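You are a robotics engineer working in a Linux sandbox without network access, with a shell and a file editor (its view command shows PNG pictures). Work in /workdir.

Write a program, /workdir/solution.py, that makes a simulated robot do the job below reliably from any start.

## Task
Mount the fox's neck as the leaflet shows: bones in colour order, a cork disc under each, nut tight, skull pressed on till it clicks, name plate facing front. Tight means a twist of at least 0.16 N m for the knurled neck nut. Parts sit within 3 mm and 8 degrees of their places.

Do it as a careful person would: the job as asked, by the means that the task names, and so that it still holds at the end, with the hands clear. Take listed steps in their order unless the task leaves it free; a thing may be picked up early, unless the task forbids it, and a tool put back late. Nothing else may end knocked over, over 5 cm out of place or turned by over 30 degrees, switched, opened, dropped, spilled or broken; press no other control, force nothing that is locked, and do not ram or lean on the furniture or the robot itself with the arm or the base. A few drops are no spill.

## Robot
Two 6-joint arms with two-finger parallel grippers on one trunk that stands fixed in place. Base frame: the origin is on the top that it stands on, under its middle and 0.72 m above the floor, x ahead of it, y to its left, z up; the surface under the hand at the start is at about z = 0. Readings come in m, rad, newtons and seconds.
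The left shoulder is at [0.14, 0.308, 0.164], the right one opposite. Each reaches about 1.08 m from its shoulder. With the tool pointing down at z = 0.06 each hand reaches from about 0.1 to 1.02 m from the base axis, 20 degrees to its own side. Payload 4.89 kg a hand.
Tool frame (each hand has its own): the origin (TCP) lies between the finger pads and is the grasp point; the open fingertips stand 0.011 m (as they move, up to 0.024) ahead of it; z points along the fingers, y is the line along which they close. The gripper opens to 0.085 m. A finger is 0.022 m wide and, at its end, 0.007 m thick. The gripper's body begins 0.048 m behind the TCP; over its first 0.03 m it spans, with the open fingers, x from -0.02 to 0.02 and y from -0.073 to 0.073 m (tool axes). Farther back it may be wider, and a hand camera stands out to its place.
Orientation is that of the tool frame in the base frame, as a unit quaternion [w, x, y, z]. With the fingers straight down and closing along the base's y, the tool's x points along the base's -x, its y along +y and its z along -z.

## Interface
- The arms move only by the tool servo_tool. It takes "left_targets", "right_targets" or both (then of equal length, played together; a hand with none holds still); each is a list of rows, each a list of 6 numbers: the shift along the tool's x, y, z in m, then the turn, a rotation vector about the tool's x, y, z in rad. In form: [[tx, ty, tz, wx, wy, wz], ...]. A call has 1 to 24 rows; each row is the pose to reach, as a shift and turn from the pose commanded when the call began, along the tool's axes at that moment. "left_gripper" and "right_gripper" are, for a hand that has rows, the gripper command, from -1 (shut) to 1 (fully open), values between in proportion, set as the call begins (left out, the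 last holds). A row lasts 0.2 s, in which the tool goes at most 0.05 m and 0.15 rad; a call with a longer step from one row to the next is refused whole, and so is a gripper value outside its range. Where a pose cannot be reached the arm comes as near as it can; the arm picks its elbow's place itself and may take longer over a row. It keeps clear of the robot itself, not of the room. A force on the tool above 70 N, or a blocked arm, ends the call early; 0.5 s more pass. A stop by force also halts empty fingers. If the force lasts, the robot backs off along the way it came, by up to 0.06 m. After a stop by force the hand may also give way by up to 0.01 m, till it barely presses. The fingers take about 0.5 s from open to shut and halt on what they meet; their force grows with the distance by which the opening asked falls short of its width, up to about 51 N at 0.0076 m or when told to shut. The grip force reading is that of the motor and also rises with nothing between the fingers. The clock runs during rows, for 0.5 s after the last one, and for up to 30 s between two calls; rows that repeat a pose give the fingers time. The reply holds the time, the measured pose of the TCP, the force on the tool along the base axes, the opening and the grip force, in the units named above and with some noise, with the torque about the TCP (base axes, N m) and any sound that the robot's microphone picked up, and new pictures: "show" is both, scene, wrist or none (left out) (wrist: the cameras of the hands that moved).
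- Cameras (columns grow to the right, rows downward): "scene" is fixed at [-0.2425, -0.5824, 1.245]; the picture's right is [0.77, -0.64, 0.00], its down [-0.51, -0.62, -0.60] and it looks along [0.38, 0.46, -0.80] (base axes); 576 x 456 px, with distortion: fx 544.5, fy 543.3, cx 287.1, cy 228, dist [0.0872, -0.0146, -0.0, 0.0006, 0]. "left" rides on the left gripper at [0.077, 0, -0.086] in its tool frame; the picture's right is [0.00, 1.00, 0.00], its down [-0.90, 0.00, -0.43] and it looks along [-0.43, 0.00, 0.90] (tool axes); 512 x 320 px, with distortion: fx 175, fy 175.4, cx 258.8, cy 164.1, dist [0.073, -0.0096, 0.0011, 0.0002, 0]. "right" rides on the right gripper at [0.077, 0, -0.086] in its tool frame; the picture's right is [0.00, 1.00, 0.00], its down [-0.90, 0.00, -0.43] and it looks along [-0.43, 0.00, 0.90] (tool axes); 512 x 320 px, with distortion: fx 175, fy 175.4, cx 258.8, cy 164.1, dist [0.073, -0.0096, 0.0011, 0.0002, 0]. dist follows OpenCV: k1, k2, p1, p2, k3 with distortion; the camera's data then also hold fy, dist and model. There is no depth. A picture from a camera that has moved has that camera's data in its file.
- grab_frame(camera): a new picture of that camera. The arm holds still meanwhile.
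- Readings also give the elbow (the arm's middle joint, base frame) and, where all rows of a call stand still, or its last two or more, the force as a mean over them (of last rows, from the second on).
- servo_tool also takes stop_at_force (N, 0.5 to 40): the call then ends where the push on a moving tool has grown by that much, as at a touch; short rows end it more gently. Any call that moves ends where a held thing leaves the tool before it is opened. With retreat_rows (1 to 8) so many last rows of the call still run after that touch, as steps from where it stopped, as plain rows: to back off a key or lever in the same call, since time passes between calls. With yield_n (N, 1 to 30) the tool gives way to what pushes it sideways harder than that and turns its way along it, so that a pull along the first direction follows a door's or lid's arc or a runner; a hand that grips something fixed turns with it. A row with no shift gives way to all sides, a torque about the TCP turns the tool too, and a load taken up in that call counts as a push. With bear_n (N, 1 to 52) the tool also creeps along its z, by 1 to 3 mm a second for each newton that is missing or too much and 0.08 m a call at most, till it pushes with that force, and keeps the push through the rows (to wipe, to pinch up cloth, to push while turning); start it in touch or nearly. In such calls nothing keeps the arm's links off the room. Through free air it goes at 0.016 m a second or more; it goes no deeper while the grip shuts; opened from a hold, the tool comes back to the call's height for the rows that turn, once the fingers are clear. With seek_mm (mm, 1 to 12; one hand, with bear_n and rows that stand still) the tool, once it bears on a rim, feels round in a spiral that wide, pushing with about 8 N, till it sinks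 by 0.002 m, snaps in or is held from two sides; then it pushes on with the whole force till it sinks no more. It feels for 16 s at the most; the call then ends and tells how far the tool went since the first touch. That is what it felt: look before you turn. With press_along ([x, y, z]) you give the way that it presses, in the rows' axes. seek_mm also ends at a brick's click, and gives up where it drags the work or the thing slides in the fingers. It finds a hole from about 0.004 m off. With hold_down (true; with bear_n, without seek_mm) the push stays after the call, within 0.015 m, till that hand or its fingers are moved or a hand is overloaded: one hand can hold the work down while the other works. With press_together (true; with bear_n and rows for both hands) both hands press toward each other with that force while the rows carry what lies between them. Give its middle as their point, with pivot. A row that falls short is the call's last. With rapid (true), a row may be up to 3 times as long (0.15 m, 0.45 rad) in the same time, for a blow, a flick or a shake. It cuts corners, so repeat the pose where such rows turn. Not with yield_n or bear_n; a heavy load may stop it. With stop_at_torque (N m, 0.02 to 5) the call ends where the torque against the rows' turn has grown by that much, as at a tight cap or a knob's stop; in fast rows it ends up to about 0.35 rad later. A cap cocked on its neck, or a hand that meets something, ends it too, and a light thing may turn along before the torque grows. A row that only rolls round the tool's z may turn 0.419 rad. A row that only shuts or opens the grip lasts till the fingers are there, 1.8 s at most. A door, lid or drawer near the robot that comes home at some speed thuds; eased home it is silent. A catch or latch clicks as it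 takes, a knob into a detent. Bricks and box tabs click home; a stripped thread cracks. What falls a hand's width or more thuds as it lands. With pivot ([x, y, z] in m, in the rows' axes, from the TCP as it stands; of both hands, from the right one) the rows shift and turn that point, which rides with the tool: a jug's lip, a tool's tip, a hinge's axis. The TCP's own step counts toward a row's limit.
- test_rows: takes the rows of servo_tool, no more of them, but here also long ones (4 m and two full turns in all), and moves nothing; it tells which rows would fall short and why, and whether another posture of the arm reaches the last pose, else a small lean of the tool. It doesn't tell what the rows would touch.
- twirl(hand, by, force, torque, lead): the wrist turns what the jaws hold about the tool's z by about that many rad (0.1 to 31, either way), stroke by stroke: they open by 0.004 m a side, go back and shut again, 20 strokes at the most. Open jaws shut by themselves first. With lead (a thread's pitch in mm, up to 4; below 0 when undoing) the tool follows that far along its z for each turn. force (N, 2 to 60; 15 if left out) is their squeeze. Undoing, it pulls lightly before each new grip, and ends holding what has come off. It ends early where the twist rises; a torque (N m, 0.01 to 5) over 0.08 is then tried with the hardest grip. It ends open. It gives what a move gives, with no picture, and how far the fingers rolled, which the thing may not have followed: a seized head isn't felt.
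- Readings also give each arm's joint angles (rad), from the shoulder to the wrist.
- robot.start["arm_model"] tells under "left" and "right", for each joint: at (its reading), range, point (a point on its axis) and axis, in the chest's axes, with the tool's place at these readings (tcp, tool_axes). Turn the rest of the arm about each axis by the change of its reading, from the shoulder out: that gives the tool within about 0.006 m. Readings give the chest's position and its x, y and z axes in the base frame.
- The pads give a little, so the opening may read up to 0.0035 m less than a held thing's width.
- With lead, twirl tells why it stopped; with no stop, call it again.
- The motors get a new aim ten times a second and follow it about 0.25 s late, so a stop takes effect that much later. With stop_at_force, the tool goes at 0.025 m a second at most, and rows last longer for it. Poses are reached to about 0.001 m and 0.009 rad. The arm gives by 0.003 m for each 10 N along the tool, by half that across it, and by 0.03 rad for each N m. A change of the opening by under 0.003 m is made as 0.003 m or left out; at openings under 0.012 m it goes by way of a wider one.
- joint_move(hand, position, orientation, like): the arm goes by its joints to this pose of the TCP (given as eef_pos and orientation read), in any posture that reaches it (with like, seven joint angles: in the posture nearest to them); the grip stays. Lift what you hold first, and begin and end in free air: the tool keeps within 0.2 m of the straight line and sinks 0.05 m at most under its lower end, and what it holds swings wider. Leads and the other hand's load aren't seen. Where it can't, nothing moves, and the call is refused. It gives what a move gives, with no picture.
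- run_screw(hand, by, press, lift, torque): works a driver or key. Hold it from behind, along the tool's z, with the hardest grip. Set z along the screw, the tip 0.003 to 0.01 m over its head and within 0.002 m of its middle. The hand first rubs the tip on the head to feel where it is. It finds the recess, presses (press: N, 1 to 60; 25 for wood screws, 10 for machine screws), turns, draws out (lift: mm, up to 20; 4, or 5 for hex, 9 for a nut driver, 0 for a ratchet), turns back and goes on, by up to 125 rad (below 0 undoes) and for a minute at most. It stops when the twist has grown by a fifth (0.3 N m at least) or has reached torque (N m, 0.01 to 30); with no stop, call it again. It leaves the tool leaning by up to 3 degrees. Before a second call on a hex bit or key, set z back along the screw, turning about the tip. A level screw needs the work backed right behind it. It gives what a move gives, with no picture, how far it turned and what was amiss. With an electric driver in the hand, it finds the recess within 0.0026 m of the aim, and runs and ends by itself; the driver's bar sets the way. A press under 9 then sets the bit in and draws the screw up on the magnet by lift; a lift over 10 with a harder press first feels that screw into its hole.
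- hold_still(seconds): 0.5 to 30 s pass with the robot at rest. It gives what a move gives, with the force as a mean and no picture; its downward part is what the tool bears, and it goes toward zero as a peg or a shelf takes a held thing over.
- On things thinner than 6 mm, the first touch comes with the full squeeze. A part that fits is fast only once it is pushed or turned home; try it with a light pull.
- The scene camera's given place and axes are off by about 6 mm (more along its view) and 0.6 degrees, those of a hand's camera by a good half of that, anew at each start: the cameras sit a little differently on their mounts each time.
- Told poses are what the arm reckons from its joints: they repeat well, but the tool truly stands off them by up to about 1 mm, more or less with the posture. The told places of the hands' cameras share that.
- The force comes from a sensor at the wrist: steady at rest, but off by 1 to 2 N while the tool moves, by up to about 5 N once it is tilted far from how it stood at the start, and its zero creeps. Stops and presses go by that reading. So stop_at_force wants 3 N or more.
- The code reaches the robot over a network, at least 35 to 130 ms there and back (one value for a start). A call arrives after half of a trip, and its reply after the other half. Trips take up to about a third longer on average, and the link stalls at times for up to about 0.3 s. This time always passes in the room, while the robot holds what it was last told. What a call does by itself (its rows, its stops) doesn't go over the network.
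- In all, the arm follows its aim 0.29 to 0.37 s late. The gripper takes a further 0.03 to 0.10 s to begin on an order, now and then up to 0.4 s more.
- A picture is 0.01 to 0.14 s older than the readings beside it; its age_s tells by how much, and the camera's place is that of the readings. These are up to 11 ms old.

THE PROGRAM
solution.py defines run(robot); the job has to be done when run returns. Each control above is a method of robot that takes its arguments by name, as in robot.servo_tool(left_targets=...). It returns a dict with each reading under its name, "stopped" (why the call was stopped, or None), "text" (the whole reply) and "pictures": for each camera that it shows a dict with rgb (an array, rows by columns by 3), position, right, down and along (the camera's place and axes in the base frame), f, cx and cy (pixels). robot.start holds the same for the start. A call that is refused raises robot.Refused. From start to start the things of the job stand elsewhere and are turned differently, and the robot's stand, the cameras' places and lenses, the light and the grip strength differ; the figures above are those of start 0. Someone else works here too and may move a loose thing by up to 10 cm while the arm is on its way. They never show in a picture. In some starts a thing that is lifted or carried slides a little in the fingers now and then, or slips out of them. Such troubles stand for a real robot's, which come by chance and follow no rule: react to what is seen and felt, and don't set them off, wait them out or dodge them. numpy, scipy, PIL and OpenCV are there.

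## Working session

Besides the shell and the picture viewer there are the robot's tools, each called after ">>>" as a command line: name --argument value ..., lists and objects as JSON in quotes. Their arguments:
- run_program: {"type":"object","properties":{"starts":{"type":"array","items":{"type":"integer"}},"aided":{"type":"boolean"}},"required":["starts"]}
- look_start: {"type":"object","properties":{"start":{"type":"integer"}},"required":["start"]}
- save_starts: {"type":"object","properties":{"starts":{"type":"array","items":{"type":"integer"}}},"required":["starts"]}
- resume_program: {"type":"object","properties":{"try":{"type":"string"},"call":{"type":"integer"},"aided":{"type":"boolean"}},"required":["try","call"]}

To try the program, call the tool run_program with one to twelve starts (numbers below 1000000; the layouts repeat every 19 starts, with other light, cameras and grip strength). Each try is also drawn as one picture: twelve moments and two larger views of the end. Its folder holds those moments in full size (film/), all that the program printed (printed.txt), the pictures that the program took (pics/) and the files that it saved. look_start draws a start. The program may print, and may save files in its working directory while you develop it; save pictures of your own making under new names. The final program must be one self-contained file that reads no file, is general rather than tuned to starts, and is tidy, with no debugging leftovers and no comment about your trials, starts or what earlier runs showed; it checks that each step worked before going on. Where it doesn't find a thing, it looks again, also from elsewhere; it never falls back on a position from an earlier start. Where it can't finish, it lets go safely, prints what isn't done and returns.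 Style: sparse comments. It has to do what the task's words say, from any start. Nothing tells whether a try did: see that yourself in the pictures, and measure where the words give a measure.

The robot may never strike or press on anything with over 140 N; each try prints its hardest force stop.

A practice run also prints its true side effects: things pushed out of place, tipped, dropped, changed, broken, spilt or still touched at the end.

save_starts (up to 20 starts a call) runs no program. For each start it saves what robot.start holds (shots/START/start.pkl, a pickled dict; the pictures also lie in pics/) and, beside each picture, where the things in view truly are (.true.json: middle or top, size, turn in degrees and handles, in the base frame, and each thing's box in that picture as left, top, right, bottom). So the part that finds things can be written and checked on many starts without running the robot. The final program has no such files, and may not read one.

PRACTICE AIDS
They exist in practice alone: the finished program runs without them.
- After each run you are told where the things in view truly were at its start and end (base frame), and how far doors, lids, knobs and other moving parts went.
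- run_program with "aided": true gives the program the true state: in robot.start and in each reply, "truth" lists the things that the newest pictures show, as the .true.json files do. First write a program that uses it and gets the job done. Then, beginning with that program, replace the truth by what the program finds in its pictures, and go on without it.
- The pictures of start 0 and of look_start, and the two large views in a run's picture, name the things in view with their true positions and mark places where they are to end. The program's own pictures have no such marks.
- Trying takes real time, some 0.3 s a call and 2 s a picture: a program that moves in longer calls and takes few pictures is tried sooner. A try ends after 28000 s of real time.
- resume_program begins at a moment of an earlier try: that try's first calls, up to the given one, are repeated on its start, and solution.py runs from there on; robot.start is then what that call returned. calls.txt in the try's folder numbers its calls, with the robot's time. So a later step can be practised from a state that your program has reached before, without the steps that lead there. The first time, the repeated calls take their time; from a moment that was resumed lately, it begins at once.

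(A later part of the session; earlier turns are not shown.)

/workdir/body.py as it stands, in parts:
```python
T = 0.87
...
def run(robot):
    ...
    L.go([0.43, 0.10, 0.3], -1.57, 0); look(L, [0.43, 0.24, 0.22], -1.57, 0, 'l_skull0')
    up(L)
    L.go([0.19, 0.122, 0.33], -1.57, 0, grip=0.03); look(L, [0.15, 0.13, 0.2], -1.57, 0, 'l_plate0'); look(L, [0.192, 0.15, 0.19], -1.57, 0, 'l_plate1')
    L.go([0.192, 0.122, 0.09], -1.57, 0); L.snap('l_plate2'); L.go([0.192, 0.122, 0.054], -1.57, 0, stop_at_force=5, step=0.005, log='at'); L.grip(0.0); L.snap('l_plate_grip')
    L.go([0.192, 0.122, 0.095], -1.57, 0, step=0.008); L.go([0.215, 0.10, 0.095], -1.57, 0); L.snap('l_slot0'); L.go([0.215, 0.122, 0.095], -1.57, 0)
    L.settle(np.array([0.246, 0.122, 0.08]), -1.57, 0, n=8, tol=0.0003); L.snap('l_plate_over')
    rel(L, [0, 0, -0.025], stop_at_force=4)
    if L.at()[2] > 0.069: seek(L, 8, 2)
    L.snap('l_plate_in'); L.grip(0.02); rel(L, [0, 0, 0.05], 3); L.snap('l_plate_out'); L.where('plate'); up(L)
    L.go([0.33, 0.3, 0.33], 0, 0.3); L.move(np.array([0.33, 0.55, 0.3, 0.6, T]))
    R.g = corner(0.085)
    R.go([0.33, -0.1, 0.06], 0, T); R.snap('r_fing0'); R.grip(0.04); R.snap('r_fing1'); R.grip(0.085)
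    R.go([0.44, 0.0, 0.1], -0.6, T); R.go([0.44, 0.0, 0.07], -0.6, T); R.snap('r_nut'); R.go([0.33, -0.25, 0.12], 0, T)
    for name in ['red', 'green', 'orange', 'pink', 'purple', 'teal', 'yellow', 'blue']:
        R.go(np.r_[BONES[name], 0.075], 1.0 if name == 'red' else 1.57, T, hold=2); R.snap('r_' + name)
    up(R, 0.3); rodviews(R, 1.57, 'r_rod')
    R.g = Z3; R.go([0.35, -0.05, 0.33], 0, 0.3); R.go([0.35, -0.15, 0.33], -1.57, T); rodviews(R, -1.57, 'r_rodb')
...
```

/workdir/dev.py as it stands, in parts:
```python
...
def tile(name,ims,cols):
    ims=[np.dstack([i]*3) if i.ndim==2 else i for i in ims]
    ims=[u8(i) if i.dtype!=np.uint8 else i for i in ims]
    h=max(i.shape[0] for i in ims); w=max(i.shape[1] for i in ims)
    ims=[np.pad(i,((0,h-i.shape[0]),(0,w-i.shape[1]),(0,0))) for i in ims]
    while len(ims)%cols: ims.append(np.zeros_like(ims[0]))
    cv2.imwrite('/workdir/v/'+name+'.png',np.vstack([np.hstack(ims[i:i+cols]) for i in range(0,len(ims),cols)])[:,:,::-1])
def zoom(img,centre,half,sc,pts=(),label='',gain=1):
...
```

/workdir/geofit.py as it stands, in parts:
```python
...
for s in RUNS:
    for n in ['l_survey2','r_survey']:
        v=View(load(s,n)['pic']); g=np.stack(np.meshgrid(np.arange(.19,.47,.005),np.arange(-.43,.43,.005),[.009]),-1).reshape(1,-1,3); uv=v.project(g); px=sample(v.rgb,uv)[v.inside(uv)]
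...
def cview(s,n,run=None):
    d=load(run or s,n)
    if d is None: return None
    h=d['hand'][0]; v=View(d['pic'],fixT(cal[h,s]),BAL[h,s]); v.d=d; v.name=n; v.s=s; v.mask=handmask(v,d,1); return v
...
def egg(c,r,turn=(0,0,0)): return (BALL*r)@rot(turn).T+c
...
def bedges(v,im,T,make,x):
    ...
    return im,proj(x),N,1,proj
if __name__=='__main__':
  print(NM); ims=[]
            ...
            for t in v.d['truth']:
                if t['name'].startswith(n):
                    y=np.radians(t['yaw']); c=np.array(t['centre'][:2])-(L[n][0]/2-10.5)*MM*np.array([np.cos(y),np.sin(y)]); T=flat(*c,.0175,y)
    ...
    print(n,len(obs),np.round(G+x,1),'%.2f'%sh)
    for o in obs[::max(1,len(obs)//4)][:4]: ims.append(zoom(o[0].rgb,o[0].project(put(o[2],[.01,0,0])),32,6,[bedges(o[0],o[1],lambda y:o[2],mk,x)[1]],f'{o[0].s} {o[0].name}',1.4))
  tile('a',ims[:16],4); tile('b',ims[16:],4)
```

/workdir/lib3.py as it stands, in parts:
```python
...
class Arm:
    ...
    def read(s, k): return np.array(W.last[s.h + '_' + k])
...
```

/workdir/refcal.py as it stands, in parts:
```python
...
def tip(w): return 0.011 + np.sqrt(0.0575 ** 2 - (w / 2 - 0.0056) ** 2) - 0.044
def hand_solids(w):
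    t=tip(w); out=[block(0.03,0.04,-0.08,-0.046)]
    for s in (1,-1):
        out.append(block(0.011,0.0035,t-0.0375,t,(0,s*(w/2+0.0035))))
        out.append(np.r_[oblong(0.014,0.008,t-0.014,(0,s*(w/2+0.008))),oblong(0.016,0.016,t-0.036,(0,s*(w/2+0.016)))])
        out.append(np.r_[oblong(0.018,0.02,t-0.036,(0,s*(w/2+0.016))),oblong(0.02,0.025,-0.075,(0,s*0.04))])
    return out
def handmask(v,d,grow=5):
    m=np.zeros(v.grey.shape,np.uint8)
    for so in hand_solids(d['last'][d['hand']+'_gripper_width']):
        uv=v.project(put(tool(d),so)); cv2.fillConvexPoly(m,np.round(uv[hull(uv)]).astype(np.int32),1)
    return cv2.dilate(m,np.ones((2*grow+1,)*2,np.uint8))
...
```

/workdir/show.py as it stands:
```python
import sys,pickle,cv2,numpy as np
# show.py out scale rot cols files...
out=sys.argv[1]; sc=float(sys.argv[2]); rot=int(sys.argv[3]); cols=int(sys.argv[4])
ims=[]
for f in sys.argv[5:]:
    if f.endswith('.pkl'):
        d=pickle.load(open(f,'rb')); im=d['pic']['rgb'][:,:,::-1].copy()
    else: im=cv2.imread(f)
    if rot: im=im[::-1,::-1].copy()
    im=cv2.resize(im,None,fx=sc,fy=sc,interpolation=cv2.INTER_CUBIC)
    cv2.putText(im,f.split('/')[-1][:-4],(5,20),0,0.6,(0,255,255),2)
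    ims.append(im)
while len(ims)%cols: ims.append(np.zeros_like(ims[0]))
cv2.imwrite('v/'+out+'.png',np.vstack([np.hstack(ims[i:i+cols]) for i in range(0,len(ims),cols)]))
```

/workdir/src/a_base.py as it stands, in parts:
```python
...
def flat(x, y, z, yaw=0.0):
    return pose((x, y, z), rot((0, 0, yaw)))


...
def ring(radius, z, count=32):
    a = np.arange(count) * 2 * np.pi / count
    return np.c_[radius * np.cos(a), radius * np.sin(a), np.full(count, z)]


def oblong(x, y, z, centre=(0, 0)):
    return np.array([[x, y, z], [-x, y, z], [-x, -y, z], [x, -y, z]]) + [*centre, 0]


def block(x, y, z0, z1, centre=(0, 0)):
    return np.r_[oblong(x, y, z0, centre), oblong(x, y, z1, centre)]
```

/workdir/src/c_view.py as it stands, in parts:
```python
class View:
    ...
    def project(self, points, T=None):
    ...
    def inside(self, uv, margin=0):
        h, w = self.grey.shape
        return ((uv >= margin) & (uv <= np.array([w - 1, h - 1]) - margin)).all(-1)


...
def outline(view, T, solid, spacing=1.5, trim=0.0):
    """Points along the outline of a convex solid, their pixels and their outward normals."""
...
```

View /workdir/v/b.png

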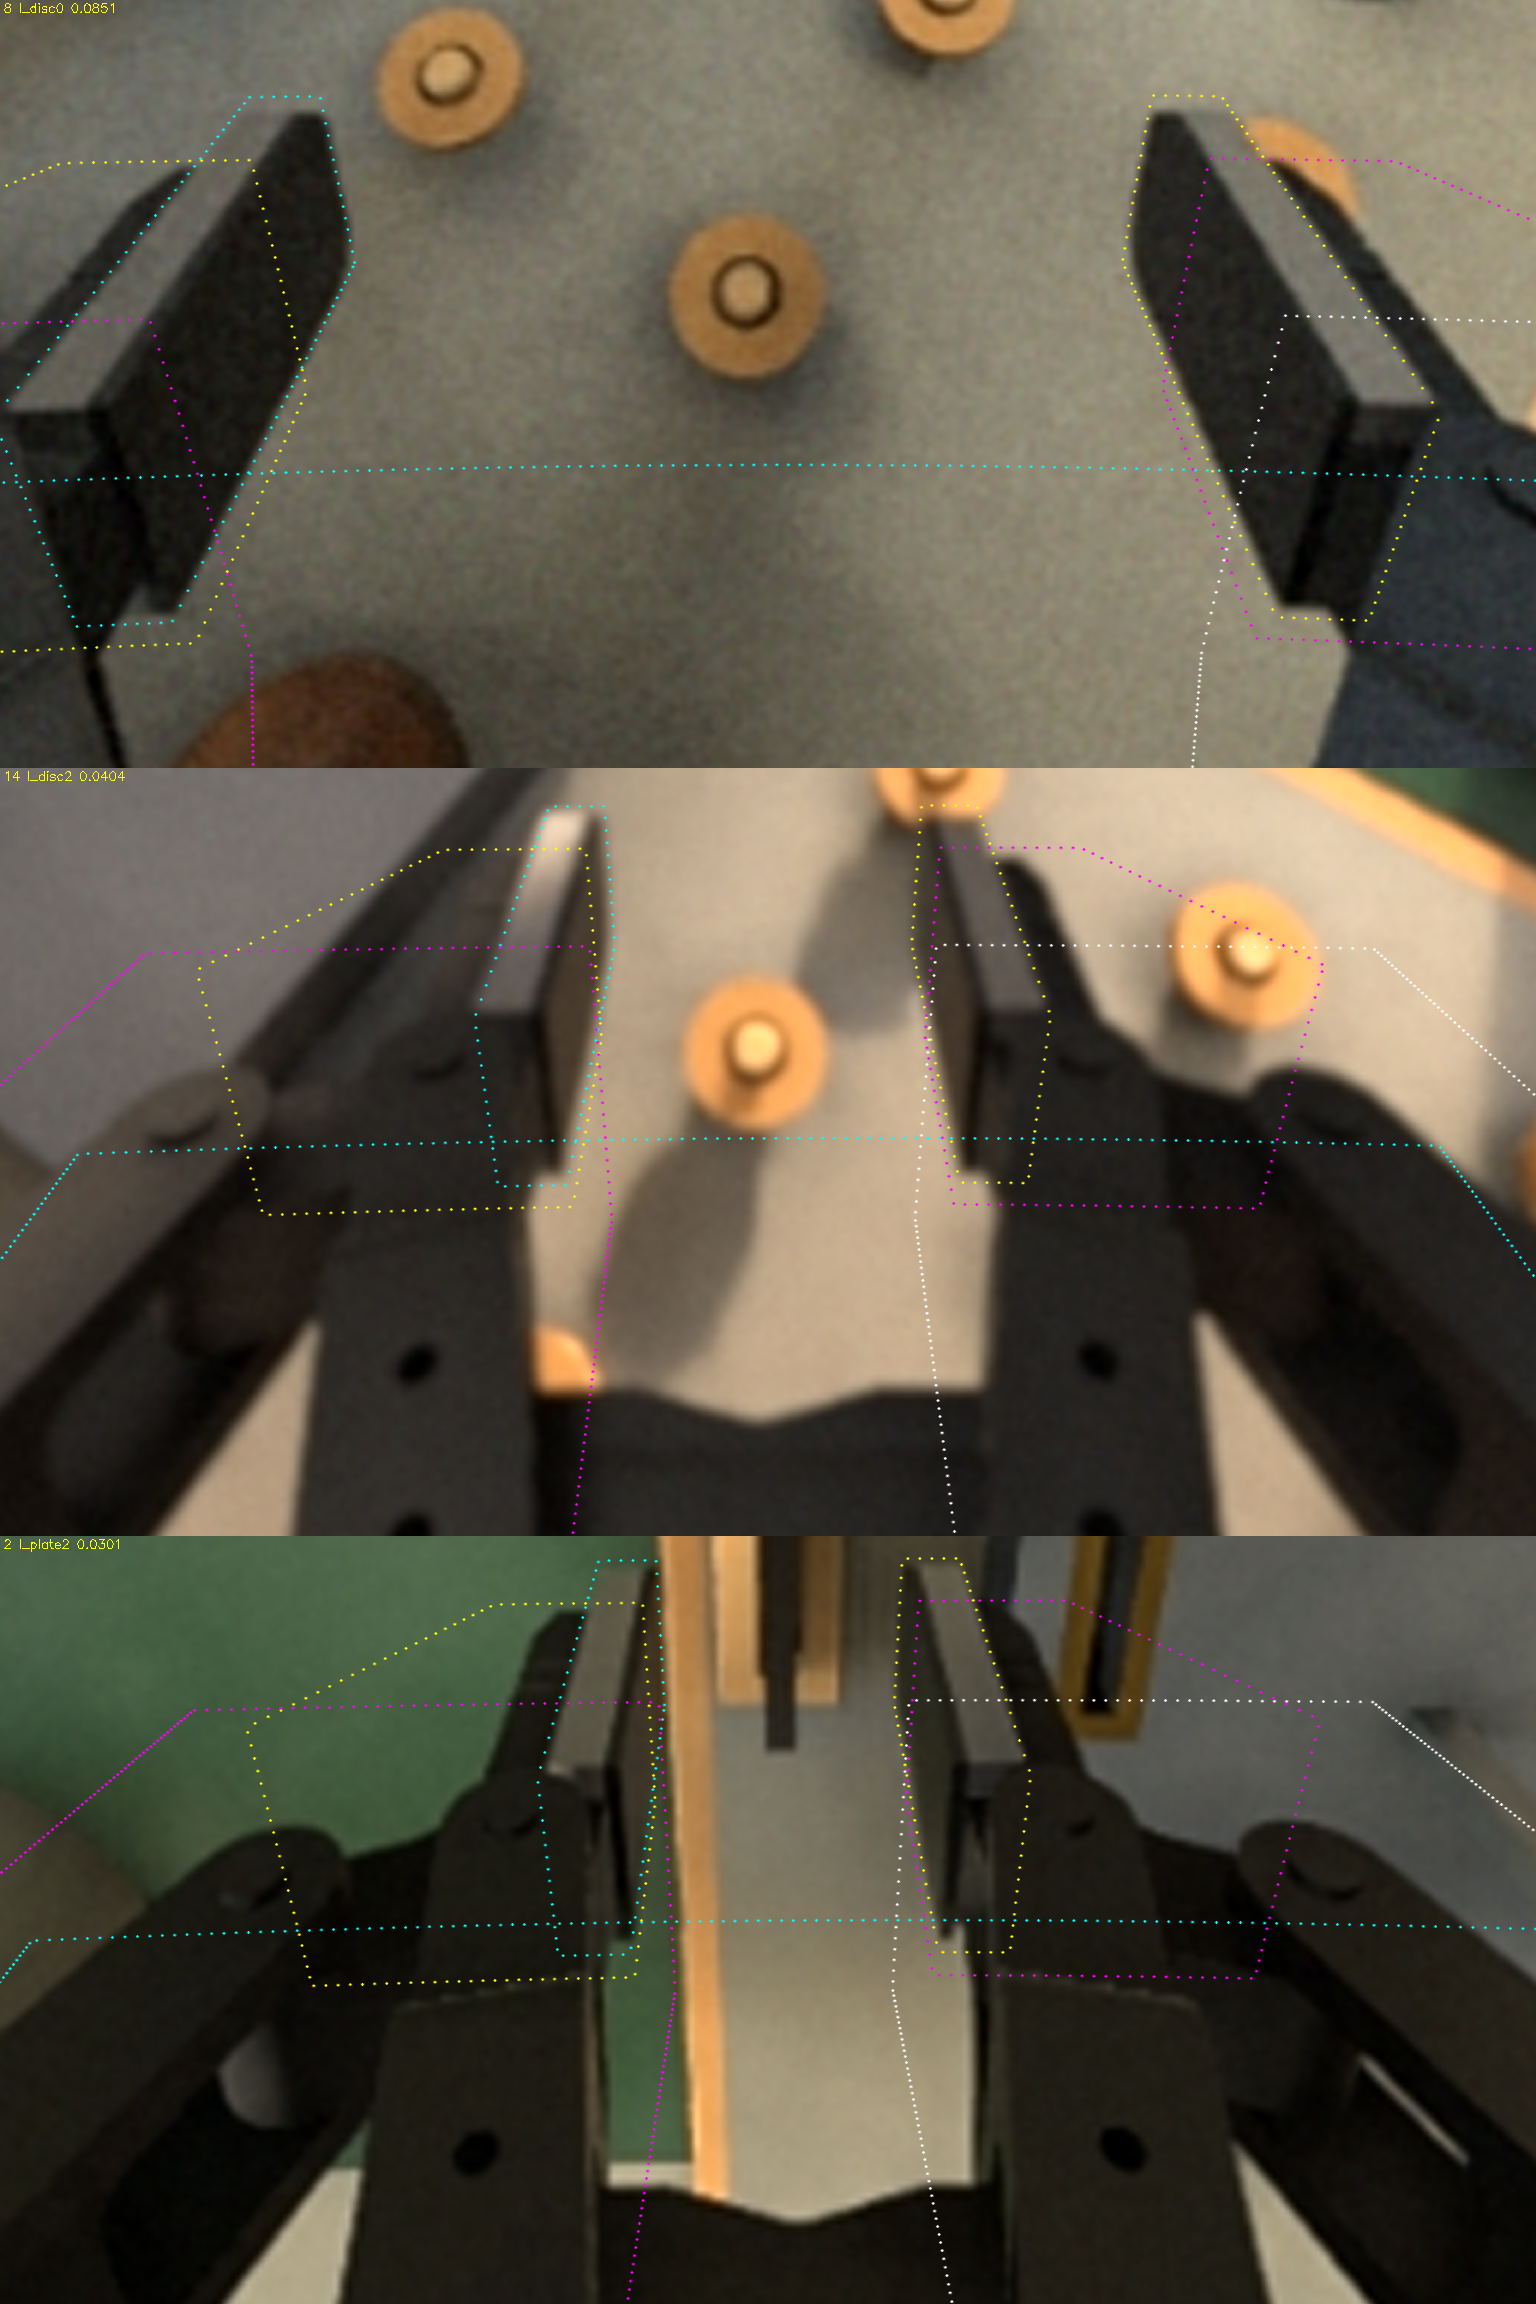

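```bash
cd /workdir && python3 - <<'E'
s=open('refcal.py').read()
a=s.index('def hand_solids'); b=s.index('def handmask')
s=s[:a]+'''def hand_solids(w):
    t=tip(w); out=[block(0.02,0.04,-0.08,-0.055)]
    for s in (1,-1):
        out.append(block(0.0105,0.0035,t-0.0375,t-.0005,(0,s*(w/2+0.0035))))
        out.append(np.r_[oblong(0.0075,0.006,t-0.006,(0,s*(w/2+0.008))),oblong(0.01,0.008,t-0.036,(0,s*(w/2+0.01)))])
        out.append(np.r_[oblong(0.016,0.016,t-0.042,(0,s*(w/2+0.019))),oblong(0.018,0.025,-0.085,(0,s*0.034))])
    return out
'''+s[b:]
open('refcal.py','w').write(s)
E
sed -i "s/if t\['name'\].startswith(n):/if t['name'].startswith(n+' neck'):/" geofit.py; time python3 geofit.py
```

```text
['R', 'wx', 'wy', 'wz', 'wrx', 'wry', 'wrz', 'wsw', 'stip', 'sz', 'sry', 'srz', 'sslope', 'kx', 'ky', 'kz', 'krx', 'kry', 'krz', 'ax', 'ay', 'ar', 'apex']
purple 38 [10.2 -1.2 18.6 -0.2  4.3  8.8  3.7  0.5 55.5  0.7  2.   4.2  0.  12.7  8.3  2.8  3.4  2.6  3.9 12.   8.1  2.4 20.4] 0.86
blue 23 [10.3 -1.2 20.6 -0.1  4.3  8.9  3.8  1.  46.6  0.5  1.9  4.4 -0.  12.8  8.4  3.   3.8  2.4  4.  12.1  8.3  2.  20.1] 0.87
teal 15 [10.3 -1.3 21.5 -0.7  4.2  9.   3.7  1.1 40.2  0.5  1.8  4.4 -0.1 12.8  8.3  2.8  3.2  2.5  4.  12.   8.2  2.2 20.1] 0.89
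green 23 [10.4 -1.2 21.5  0.   4.2  8.9  3.5  1.1 36.6  0.2  1.9  5.  -0.1 12.9  8.4  3.   3.6  2.4  4.1 12.1  8.4  2.  20.1] 0.86
yellow 15 [10.4 -1.3 20.7 -0.5  4.2  8.9  3.7  1.1 34.6  0.2  2.2  4.8  0.  12.8  8.3  2.9  3.6  2.8  4.  12.   8.3  2.2 20. ] 0.91
orange 31 [10.4 -1.1 19.8 -0.2  4.4  8.7  4.   1.2 32.6  0.1  2.3  4.9  0.  12.9  8.4  2.9  3.6  2.5  4.1 12.1  8.3  2.2 20.1] 0.93
red 8 [10.5 -1.2 17.7 -0.1  4.6  8.9  3.5  0.5 41.7  0.1  2.   5.  -0.1 12.3  8.4  3.   3.8  2.7  4.  12.   8.2  2.2 20. ] 0.94
pink 12 [10.4 -1.1 27.8  0.1  7.1 11.5  3.6  1.6 25.6  0.1  2.6  5.  -0.  12.3  8.3  3.1  3.7  2.7  4.  12.   8.2  2.3 20. ] 0.91
real	0m14.396s
user	0m16.371s
sys	0m0.108s
```

View /workdir/v/b.png

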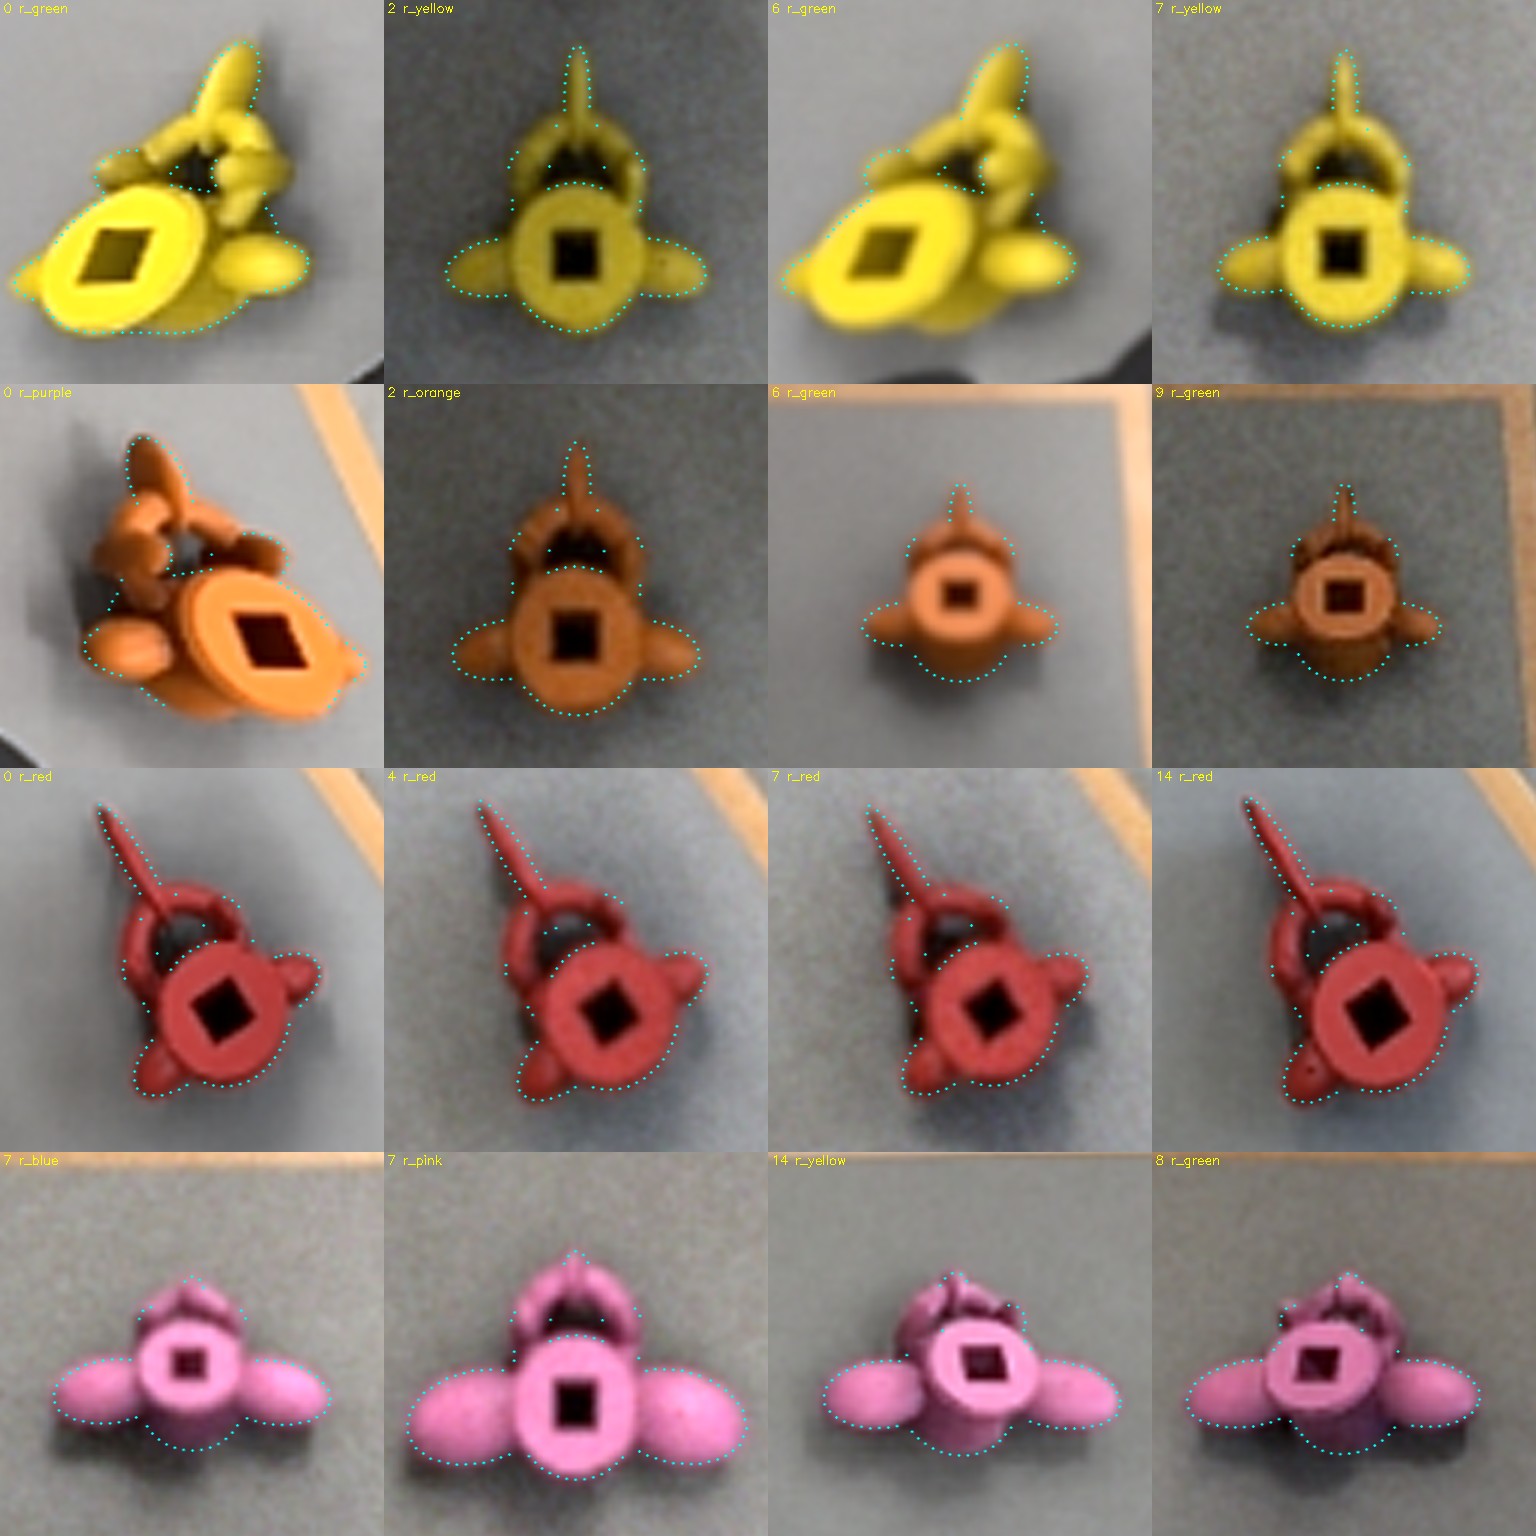

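```bash
cd /workdir && cat > t.py <<'E'
from geofit import *
ims=[]
def tr(v,k):
    for t in v.d['truth'] or []:
        if k in t['name']: return t
for s,n,k in [(0,'l_collar','collar'),(8,'l_collar','collar'),(8,'l_disc0','collar'),(6,'l_skull0','collar'),(6,'r_nut','collar'),(14,'l_collar','collar'),(0,'r_nut','nut'),(0,'r_nut1','nut'),(0,'r_nut_grip','nut'),(14,'r_nut1','nut'),(9,'r_nut_grip','nut'),(6,'r_fing0','nut')]:
    v=cview(s,n); t=tr(v,k); c=np.array(t['centre'] if t else [.44,0,.0155]); T=flat(*c[:2],.009)
    so=np.r_[ring(.02,0),ring(.02,.004),ring(.012,.018)] if k=='collar' else np.r_[ring(.013,0),ring(.013,.013)]
    ims.append(zoom(v.rgb,v.project(c),38,5,[outline(v,T,so,3)[1]],f'{s} {n}',1.5)); print(s,n,t and (t['size'],t['foot_top_z']))
tile('a',ims,4)
ims=[]
for s in (0,7,14):
  for n in ['l_skull0','l_skull_pre','l_skull_grip']:
    v=cview(s,n); ims.append(zoom(v.rgb,(258,160),(128,160),2,[],f'{s} {n}',1.2)); print(s,n,tr(v,'skull'))
tile('b',ims,3)
E
python3 t.py
```

```text
0 l_collar ([0.04, 0.038, 0.018], [0.009, 0.027])
8 l_collar ([0.04, 0.038, 0.018], [0.009, 0.027])
8 l_disc0 ([0.04, 0.038, 0.018], [0.009, 0.027])
6 l_skull0 ([0.04, 0.038, 0.018], [0.009, 0.027])
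6 r_nut ([0.04, 0.038, 0.018], [0.009, 0.027])
14 l_collar ([0.04, 0.038, 0.018], [0.009, 0.027])
0 r_nut None
0 r_nut1 None
0 r_nut_grip None
14 r_nut1 None
9 r_nut_grip None
6 r_fing0 None
0 l_skull0 None
0 l_skull_pre None
0 l_skull_grip None
7 l_skull0 None
7 l_skull_pre None
7 l_skull_grip None
14 l_skull0 None
14 l_skull_pre None
14 l_skull_grip None
```

View /workdir/v/a.png

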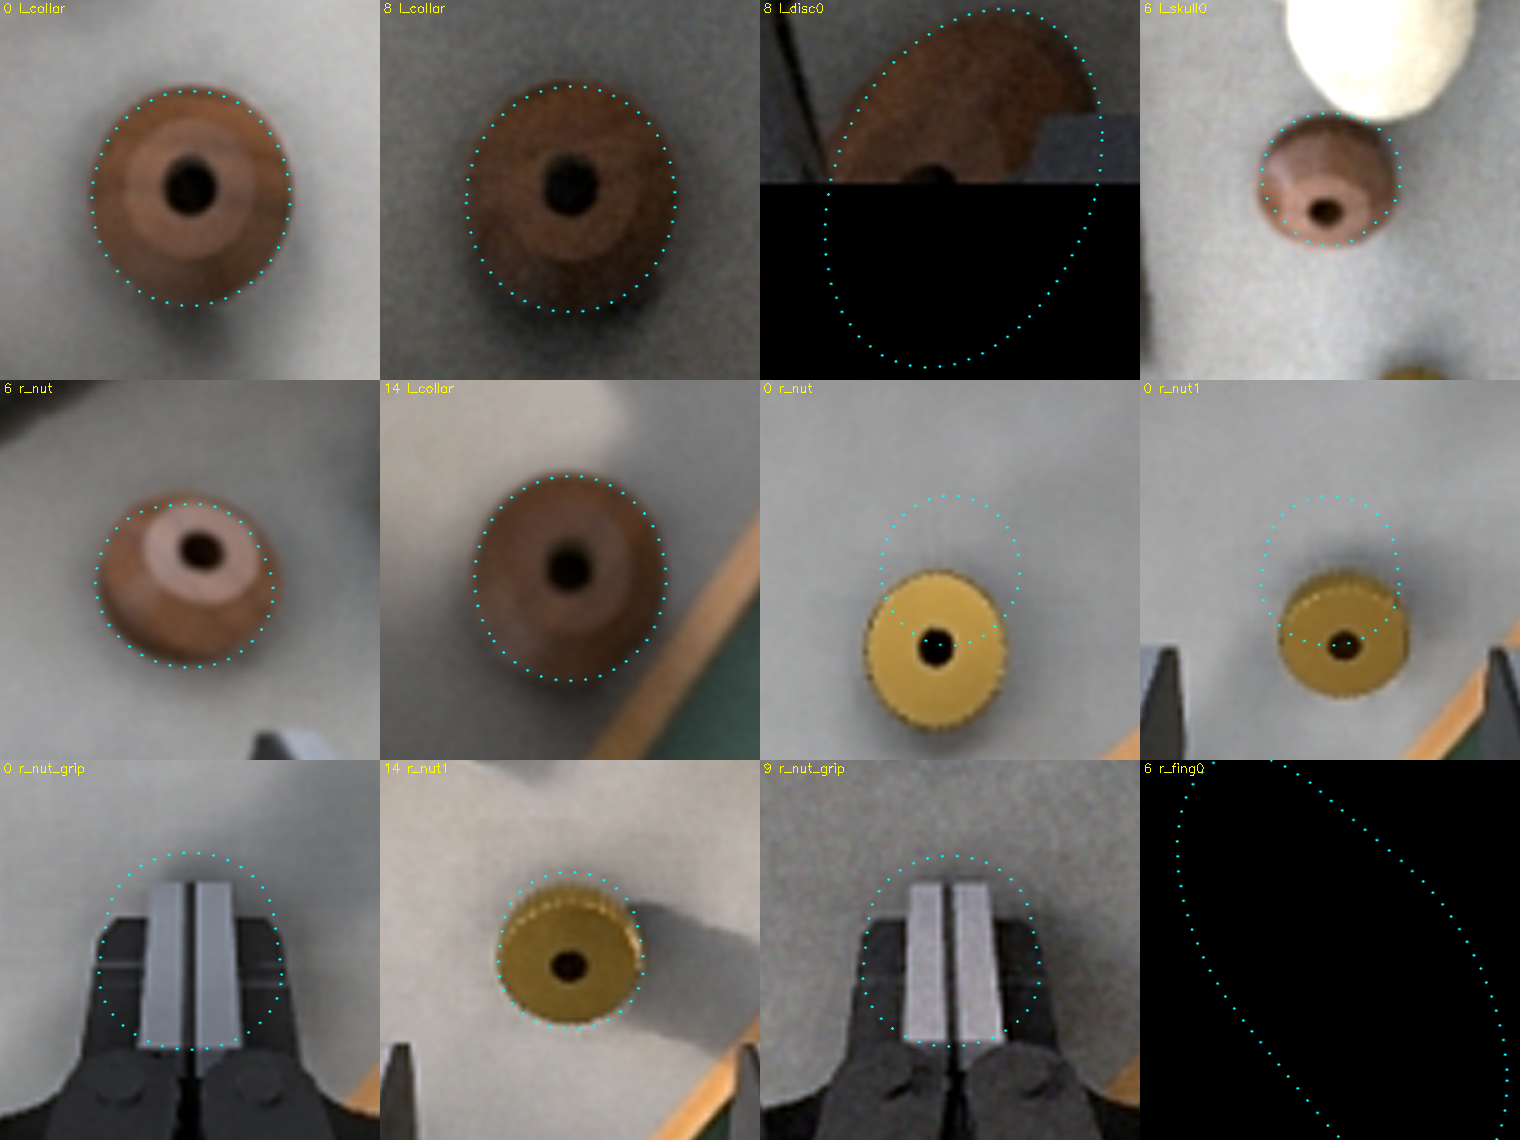

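View /workdir/v/b.png

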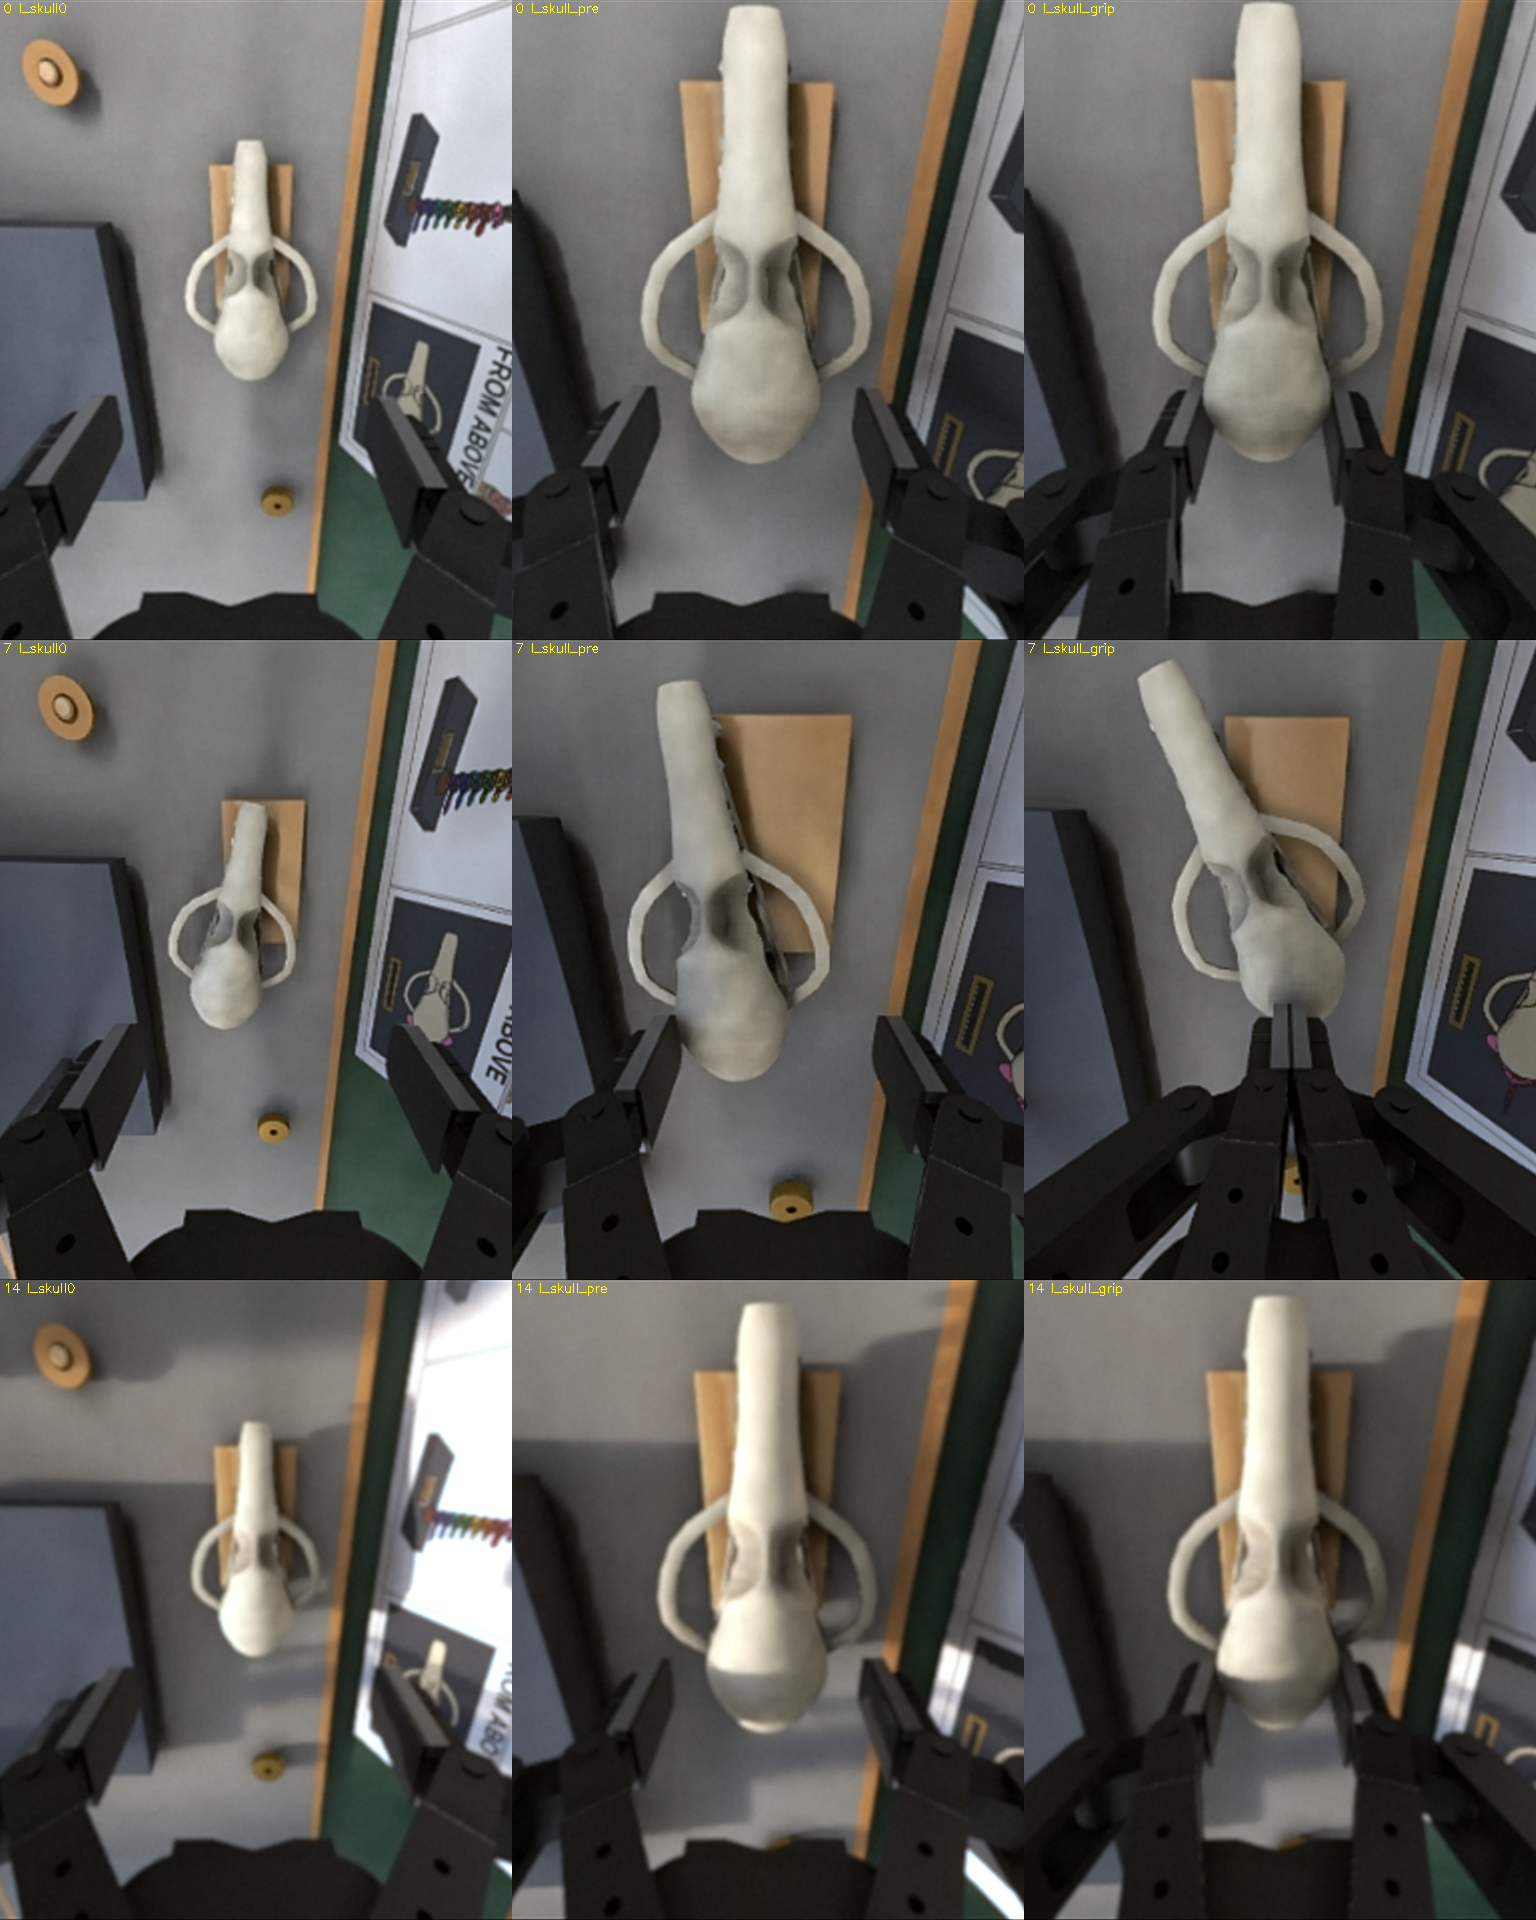

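```bash
cd /workdir && ls runs/008_start8/*.pkl | xargs -n1 basename | tr '\n' ' '; cat > skullfit.py <<'E'
from geofit import *
NM='bx bz brx bry brz  s0x s0y s0lo s0hi s1x s1y s1lo s1hi s2x s2y s2lo s2hi  a0x a0y a0z a1x a1y a1z a2x a2y a2z a3x a3y a3z a4x a4y a4z ar'.split()
G=np.array([9.5,27,25,21.5,18, 30,15,12,38, 66,12,10,36, 109,7,14,27,  16,20,20, 25,32,20, 40,34,20, 55,27,20, 63,14,20, 2.7])
def skull(g):
    def sec(x,y,lo,hi):
        r=ring(1,0,16); return np.c_[np.full(16,x),r[:,0]*y,(lo+hi)/2+r[:,1]*(hi-lo)/2]
    so=[egg((g[0],0,g[1]),g[2:5]),np.r_[sec(*g[5:9]),sec(*g[9:13])],np.r_[sec(*g[9:13]),sec(*g[13:17])]]
    for s in (1,-1):
        p=g[17:32].reshape(-1,3)*[1,s,1]
        so+=[np.r_[egg(a,[g[32]]*3),egg(b,[g[32]]*3)] for a,b in zip(p,p[1:])]
    return [x*MM for x in so]
T0=flat(.43,.140,.012,np.pi/2)
if __name__=='__main__':
    obs=[]
    for s in (0,2,4,6,8,9,14):
        for n in ['l_skull0','l_skull_pre','l_survey','l_survey2','r_survey','r_nut','r_nut1','l_collar','l_disc0','l_disc2','r_rodb0','r_rodb1','r_rodb2','r_rod0','l_rod0','l_slot0','l_plate_out']:
            v=cview(s,n)
            if v and v.inside(v.project(put(T0,[[0,0,.02],[.1,0,.02]])),10).all() and not (n=='l_skull_pre' and 0): obs.append([v,v.rgb.min(2)])
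    for f in sorted(glob.glob('runs/008_start8/*.pkl')):
        n=os.path.basename(f)[:-4]
        if 'side' in n or 'sk' in n and 'grip' not in n:
            v=cview(8,n,'/workdir/runs/008_start8'); print(n,v.T[:3,3])
    print(len(obs)); cache={}
    def mk(y):
        k=y.tobytes()
        if k not in cache: cache[k]=skull(G+y)
        return cache[k]
    x,sh=fit(lambda y:[bedges(o[0],o[1],lambda y:T0,mk,y) for o in obs],np.full(len(G),1.5),[5,4,3,3,2,2,1.5,1.5])
    print(np.round(G+x,1).tolist(),sh)
    ims=[]
    for o in [o for o in obs if o[0].s in (0,4)][:16]:
        c=o[0].project(put(T0,[.047,0,.02])); h=int(np.abs(o[0].project(put(T0,np.concatenate(mk(x))))-c).max()*1.1)
        ims.append(zoom(o[0].rgb,c,h,192/h,[bedges(o[0],o[1],lambda y:T0,mk,x)[1]],f'{o[0].s} {o[0].name}',1.2))
    tile('a',ims,4)
E
time python3 skullfit.py
```

```text
n_done.pkl n_end.pkl n_grip.pkl n_obs.pkl n_over.pkl n_touch.pkl n_tw0.pkl n_tw1.pkl n_tw2.pkl n_tw3.pkl push.pkl s_above.pkl s_grip.pkl s_pre.pkl s_side.pkl s_under0.pkl s_under1.pkl x2.pkl x3.pkl Traceback (most recent call last):
  File "/workdir/skullfit.py", line 22, in <module>
    v=cview(8,n,'/workdir/runs/008_start8'); print(n,v.T[:3,3])
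  File "/workdir/geofit.py", line 12, in cview
    h=d['hand'][0]; v=View(d['pic'],fixT(cal[h,s]),BAL[h,s]); v.d=d; v.name=n; v.s=s; v.mask=handmask(v,d,1); return v
      ~^^^^^^^^
KeyError: 'hand'

real	0m1.133s
user	0m1.115s
sys	0m0.191s
```

View /workdir/v/a.png

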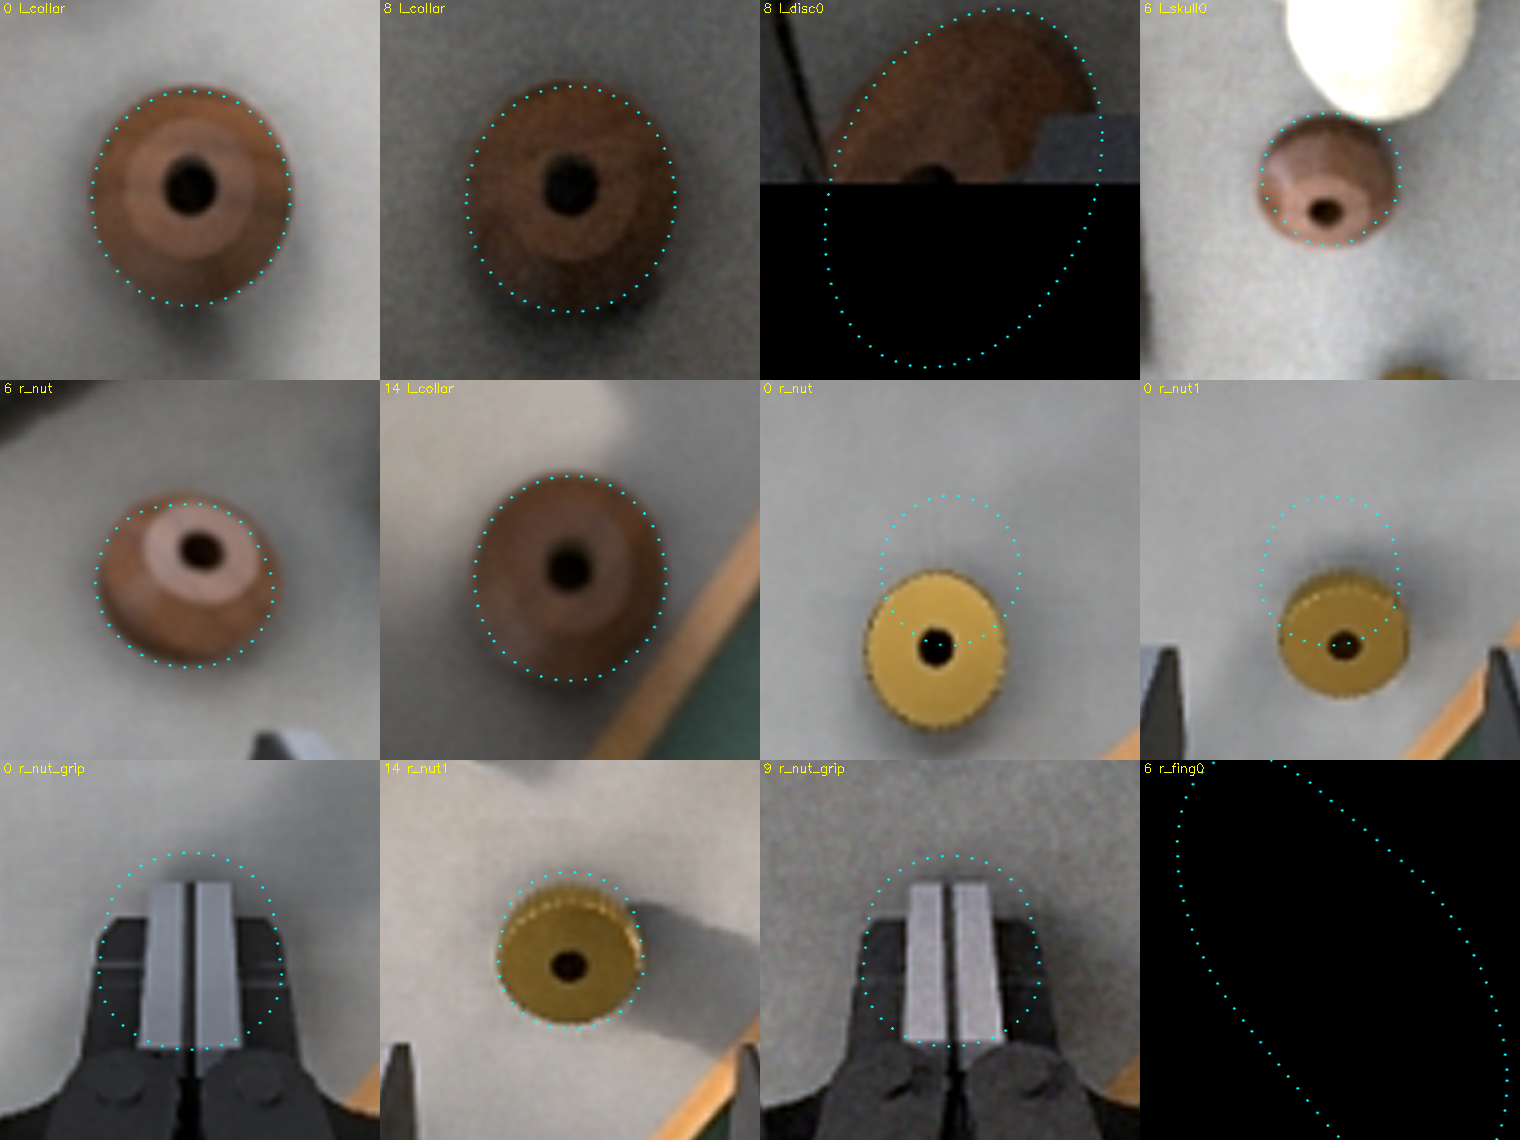

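```bash
cd /workdir && python3 - <<'E'
s=open('skullfit.py').read()
a=s.index("    for f in sorted(glob"); b=s.index("    print(len(obs))")
open('skullfit.py','w').write(s[:a]+s[b:])
E
time python3 skullfit.py && python3 show.py b 1.5 0 2 runs/008_start8/s_side.pkl runs/008_start8/s_under0.pkl runs/008_start8/s_under1.pkl runs/008_start8/n_obs.pkl runs/008_start8/n_end.pkl runs/008_start8/n_touch.pkl
```

```text
67
[10.6, 28.9, 26.6, 21.6, 16.6, 30.8, 15.7, 16.5, 42.1, 66.5, 10.4, 14.5, 37.5, 110.1, 6.4, 16.2, 24.3, 12.8, 21.7, 22.3, 24.3, 34.2, 23.8, 38.6, 34.4, 23.2, 54.3, 27.6, 23.1, 65.2, 12.5, 22.8, 2.5] 0.6448545067423704
real	0m4.155s
user	0m5.050s
sys	0m0.164s
```

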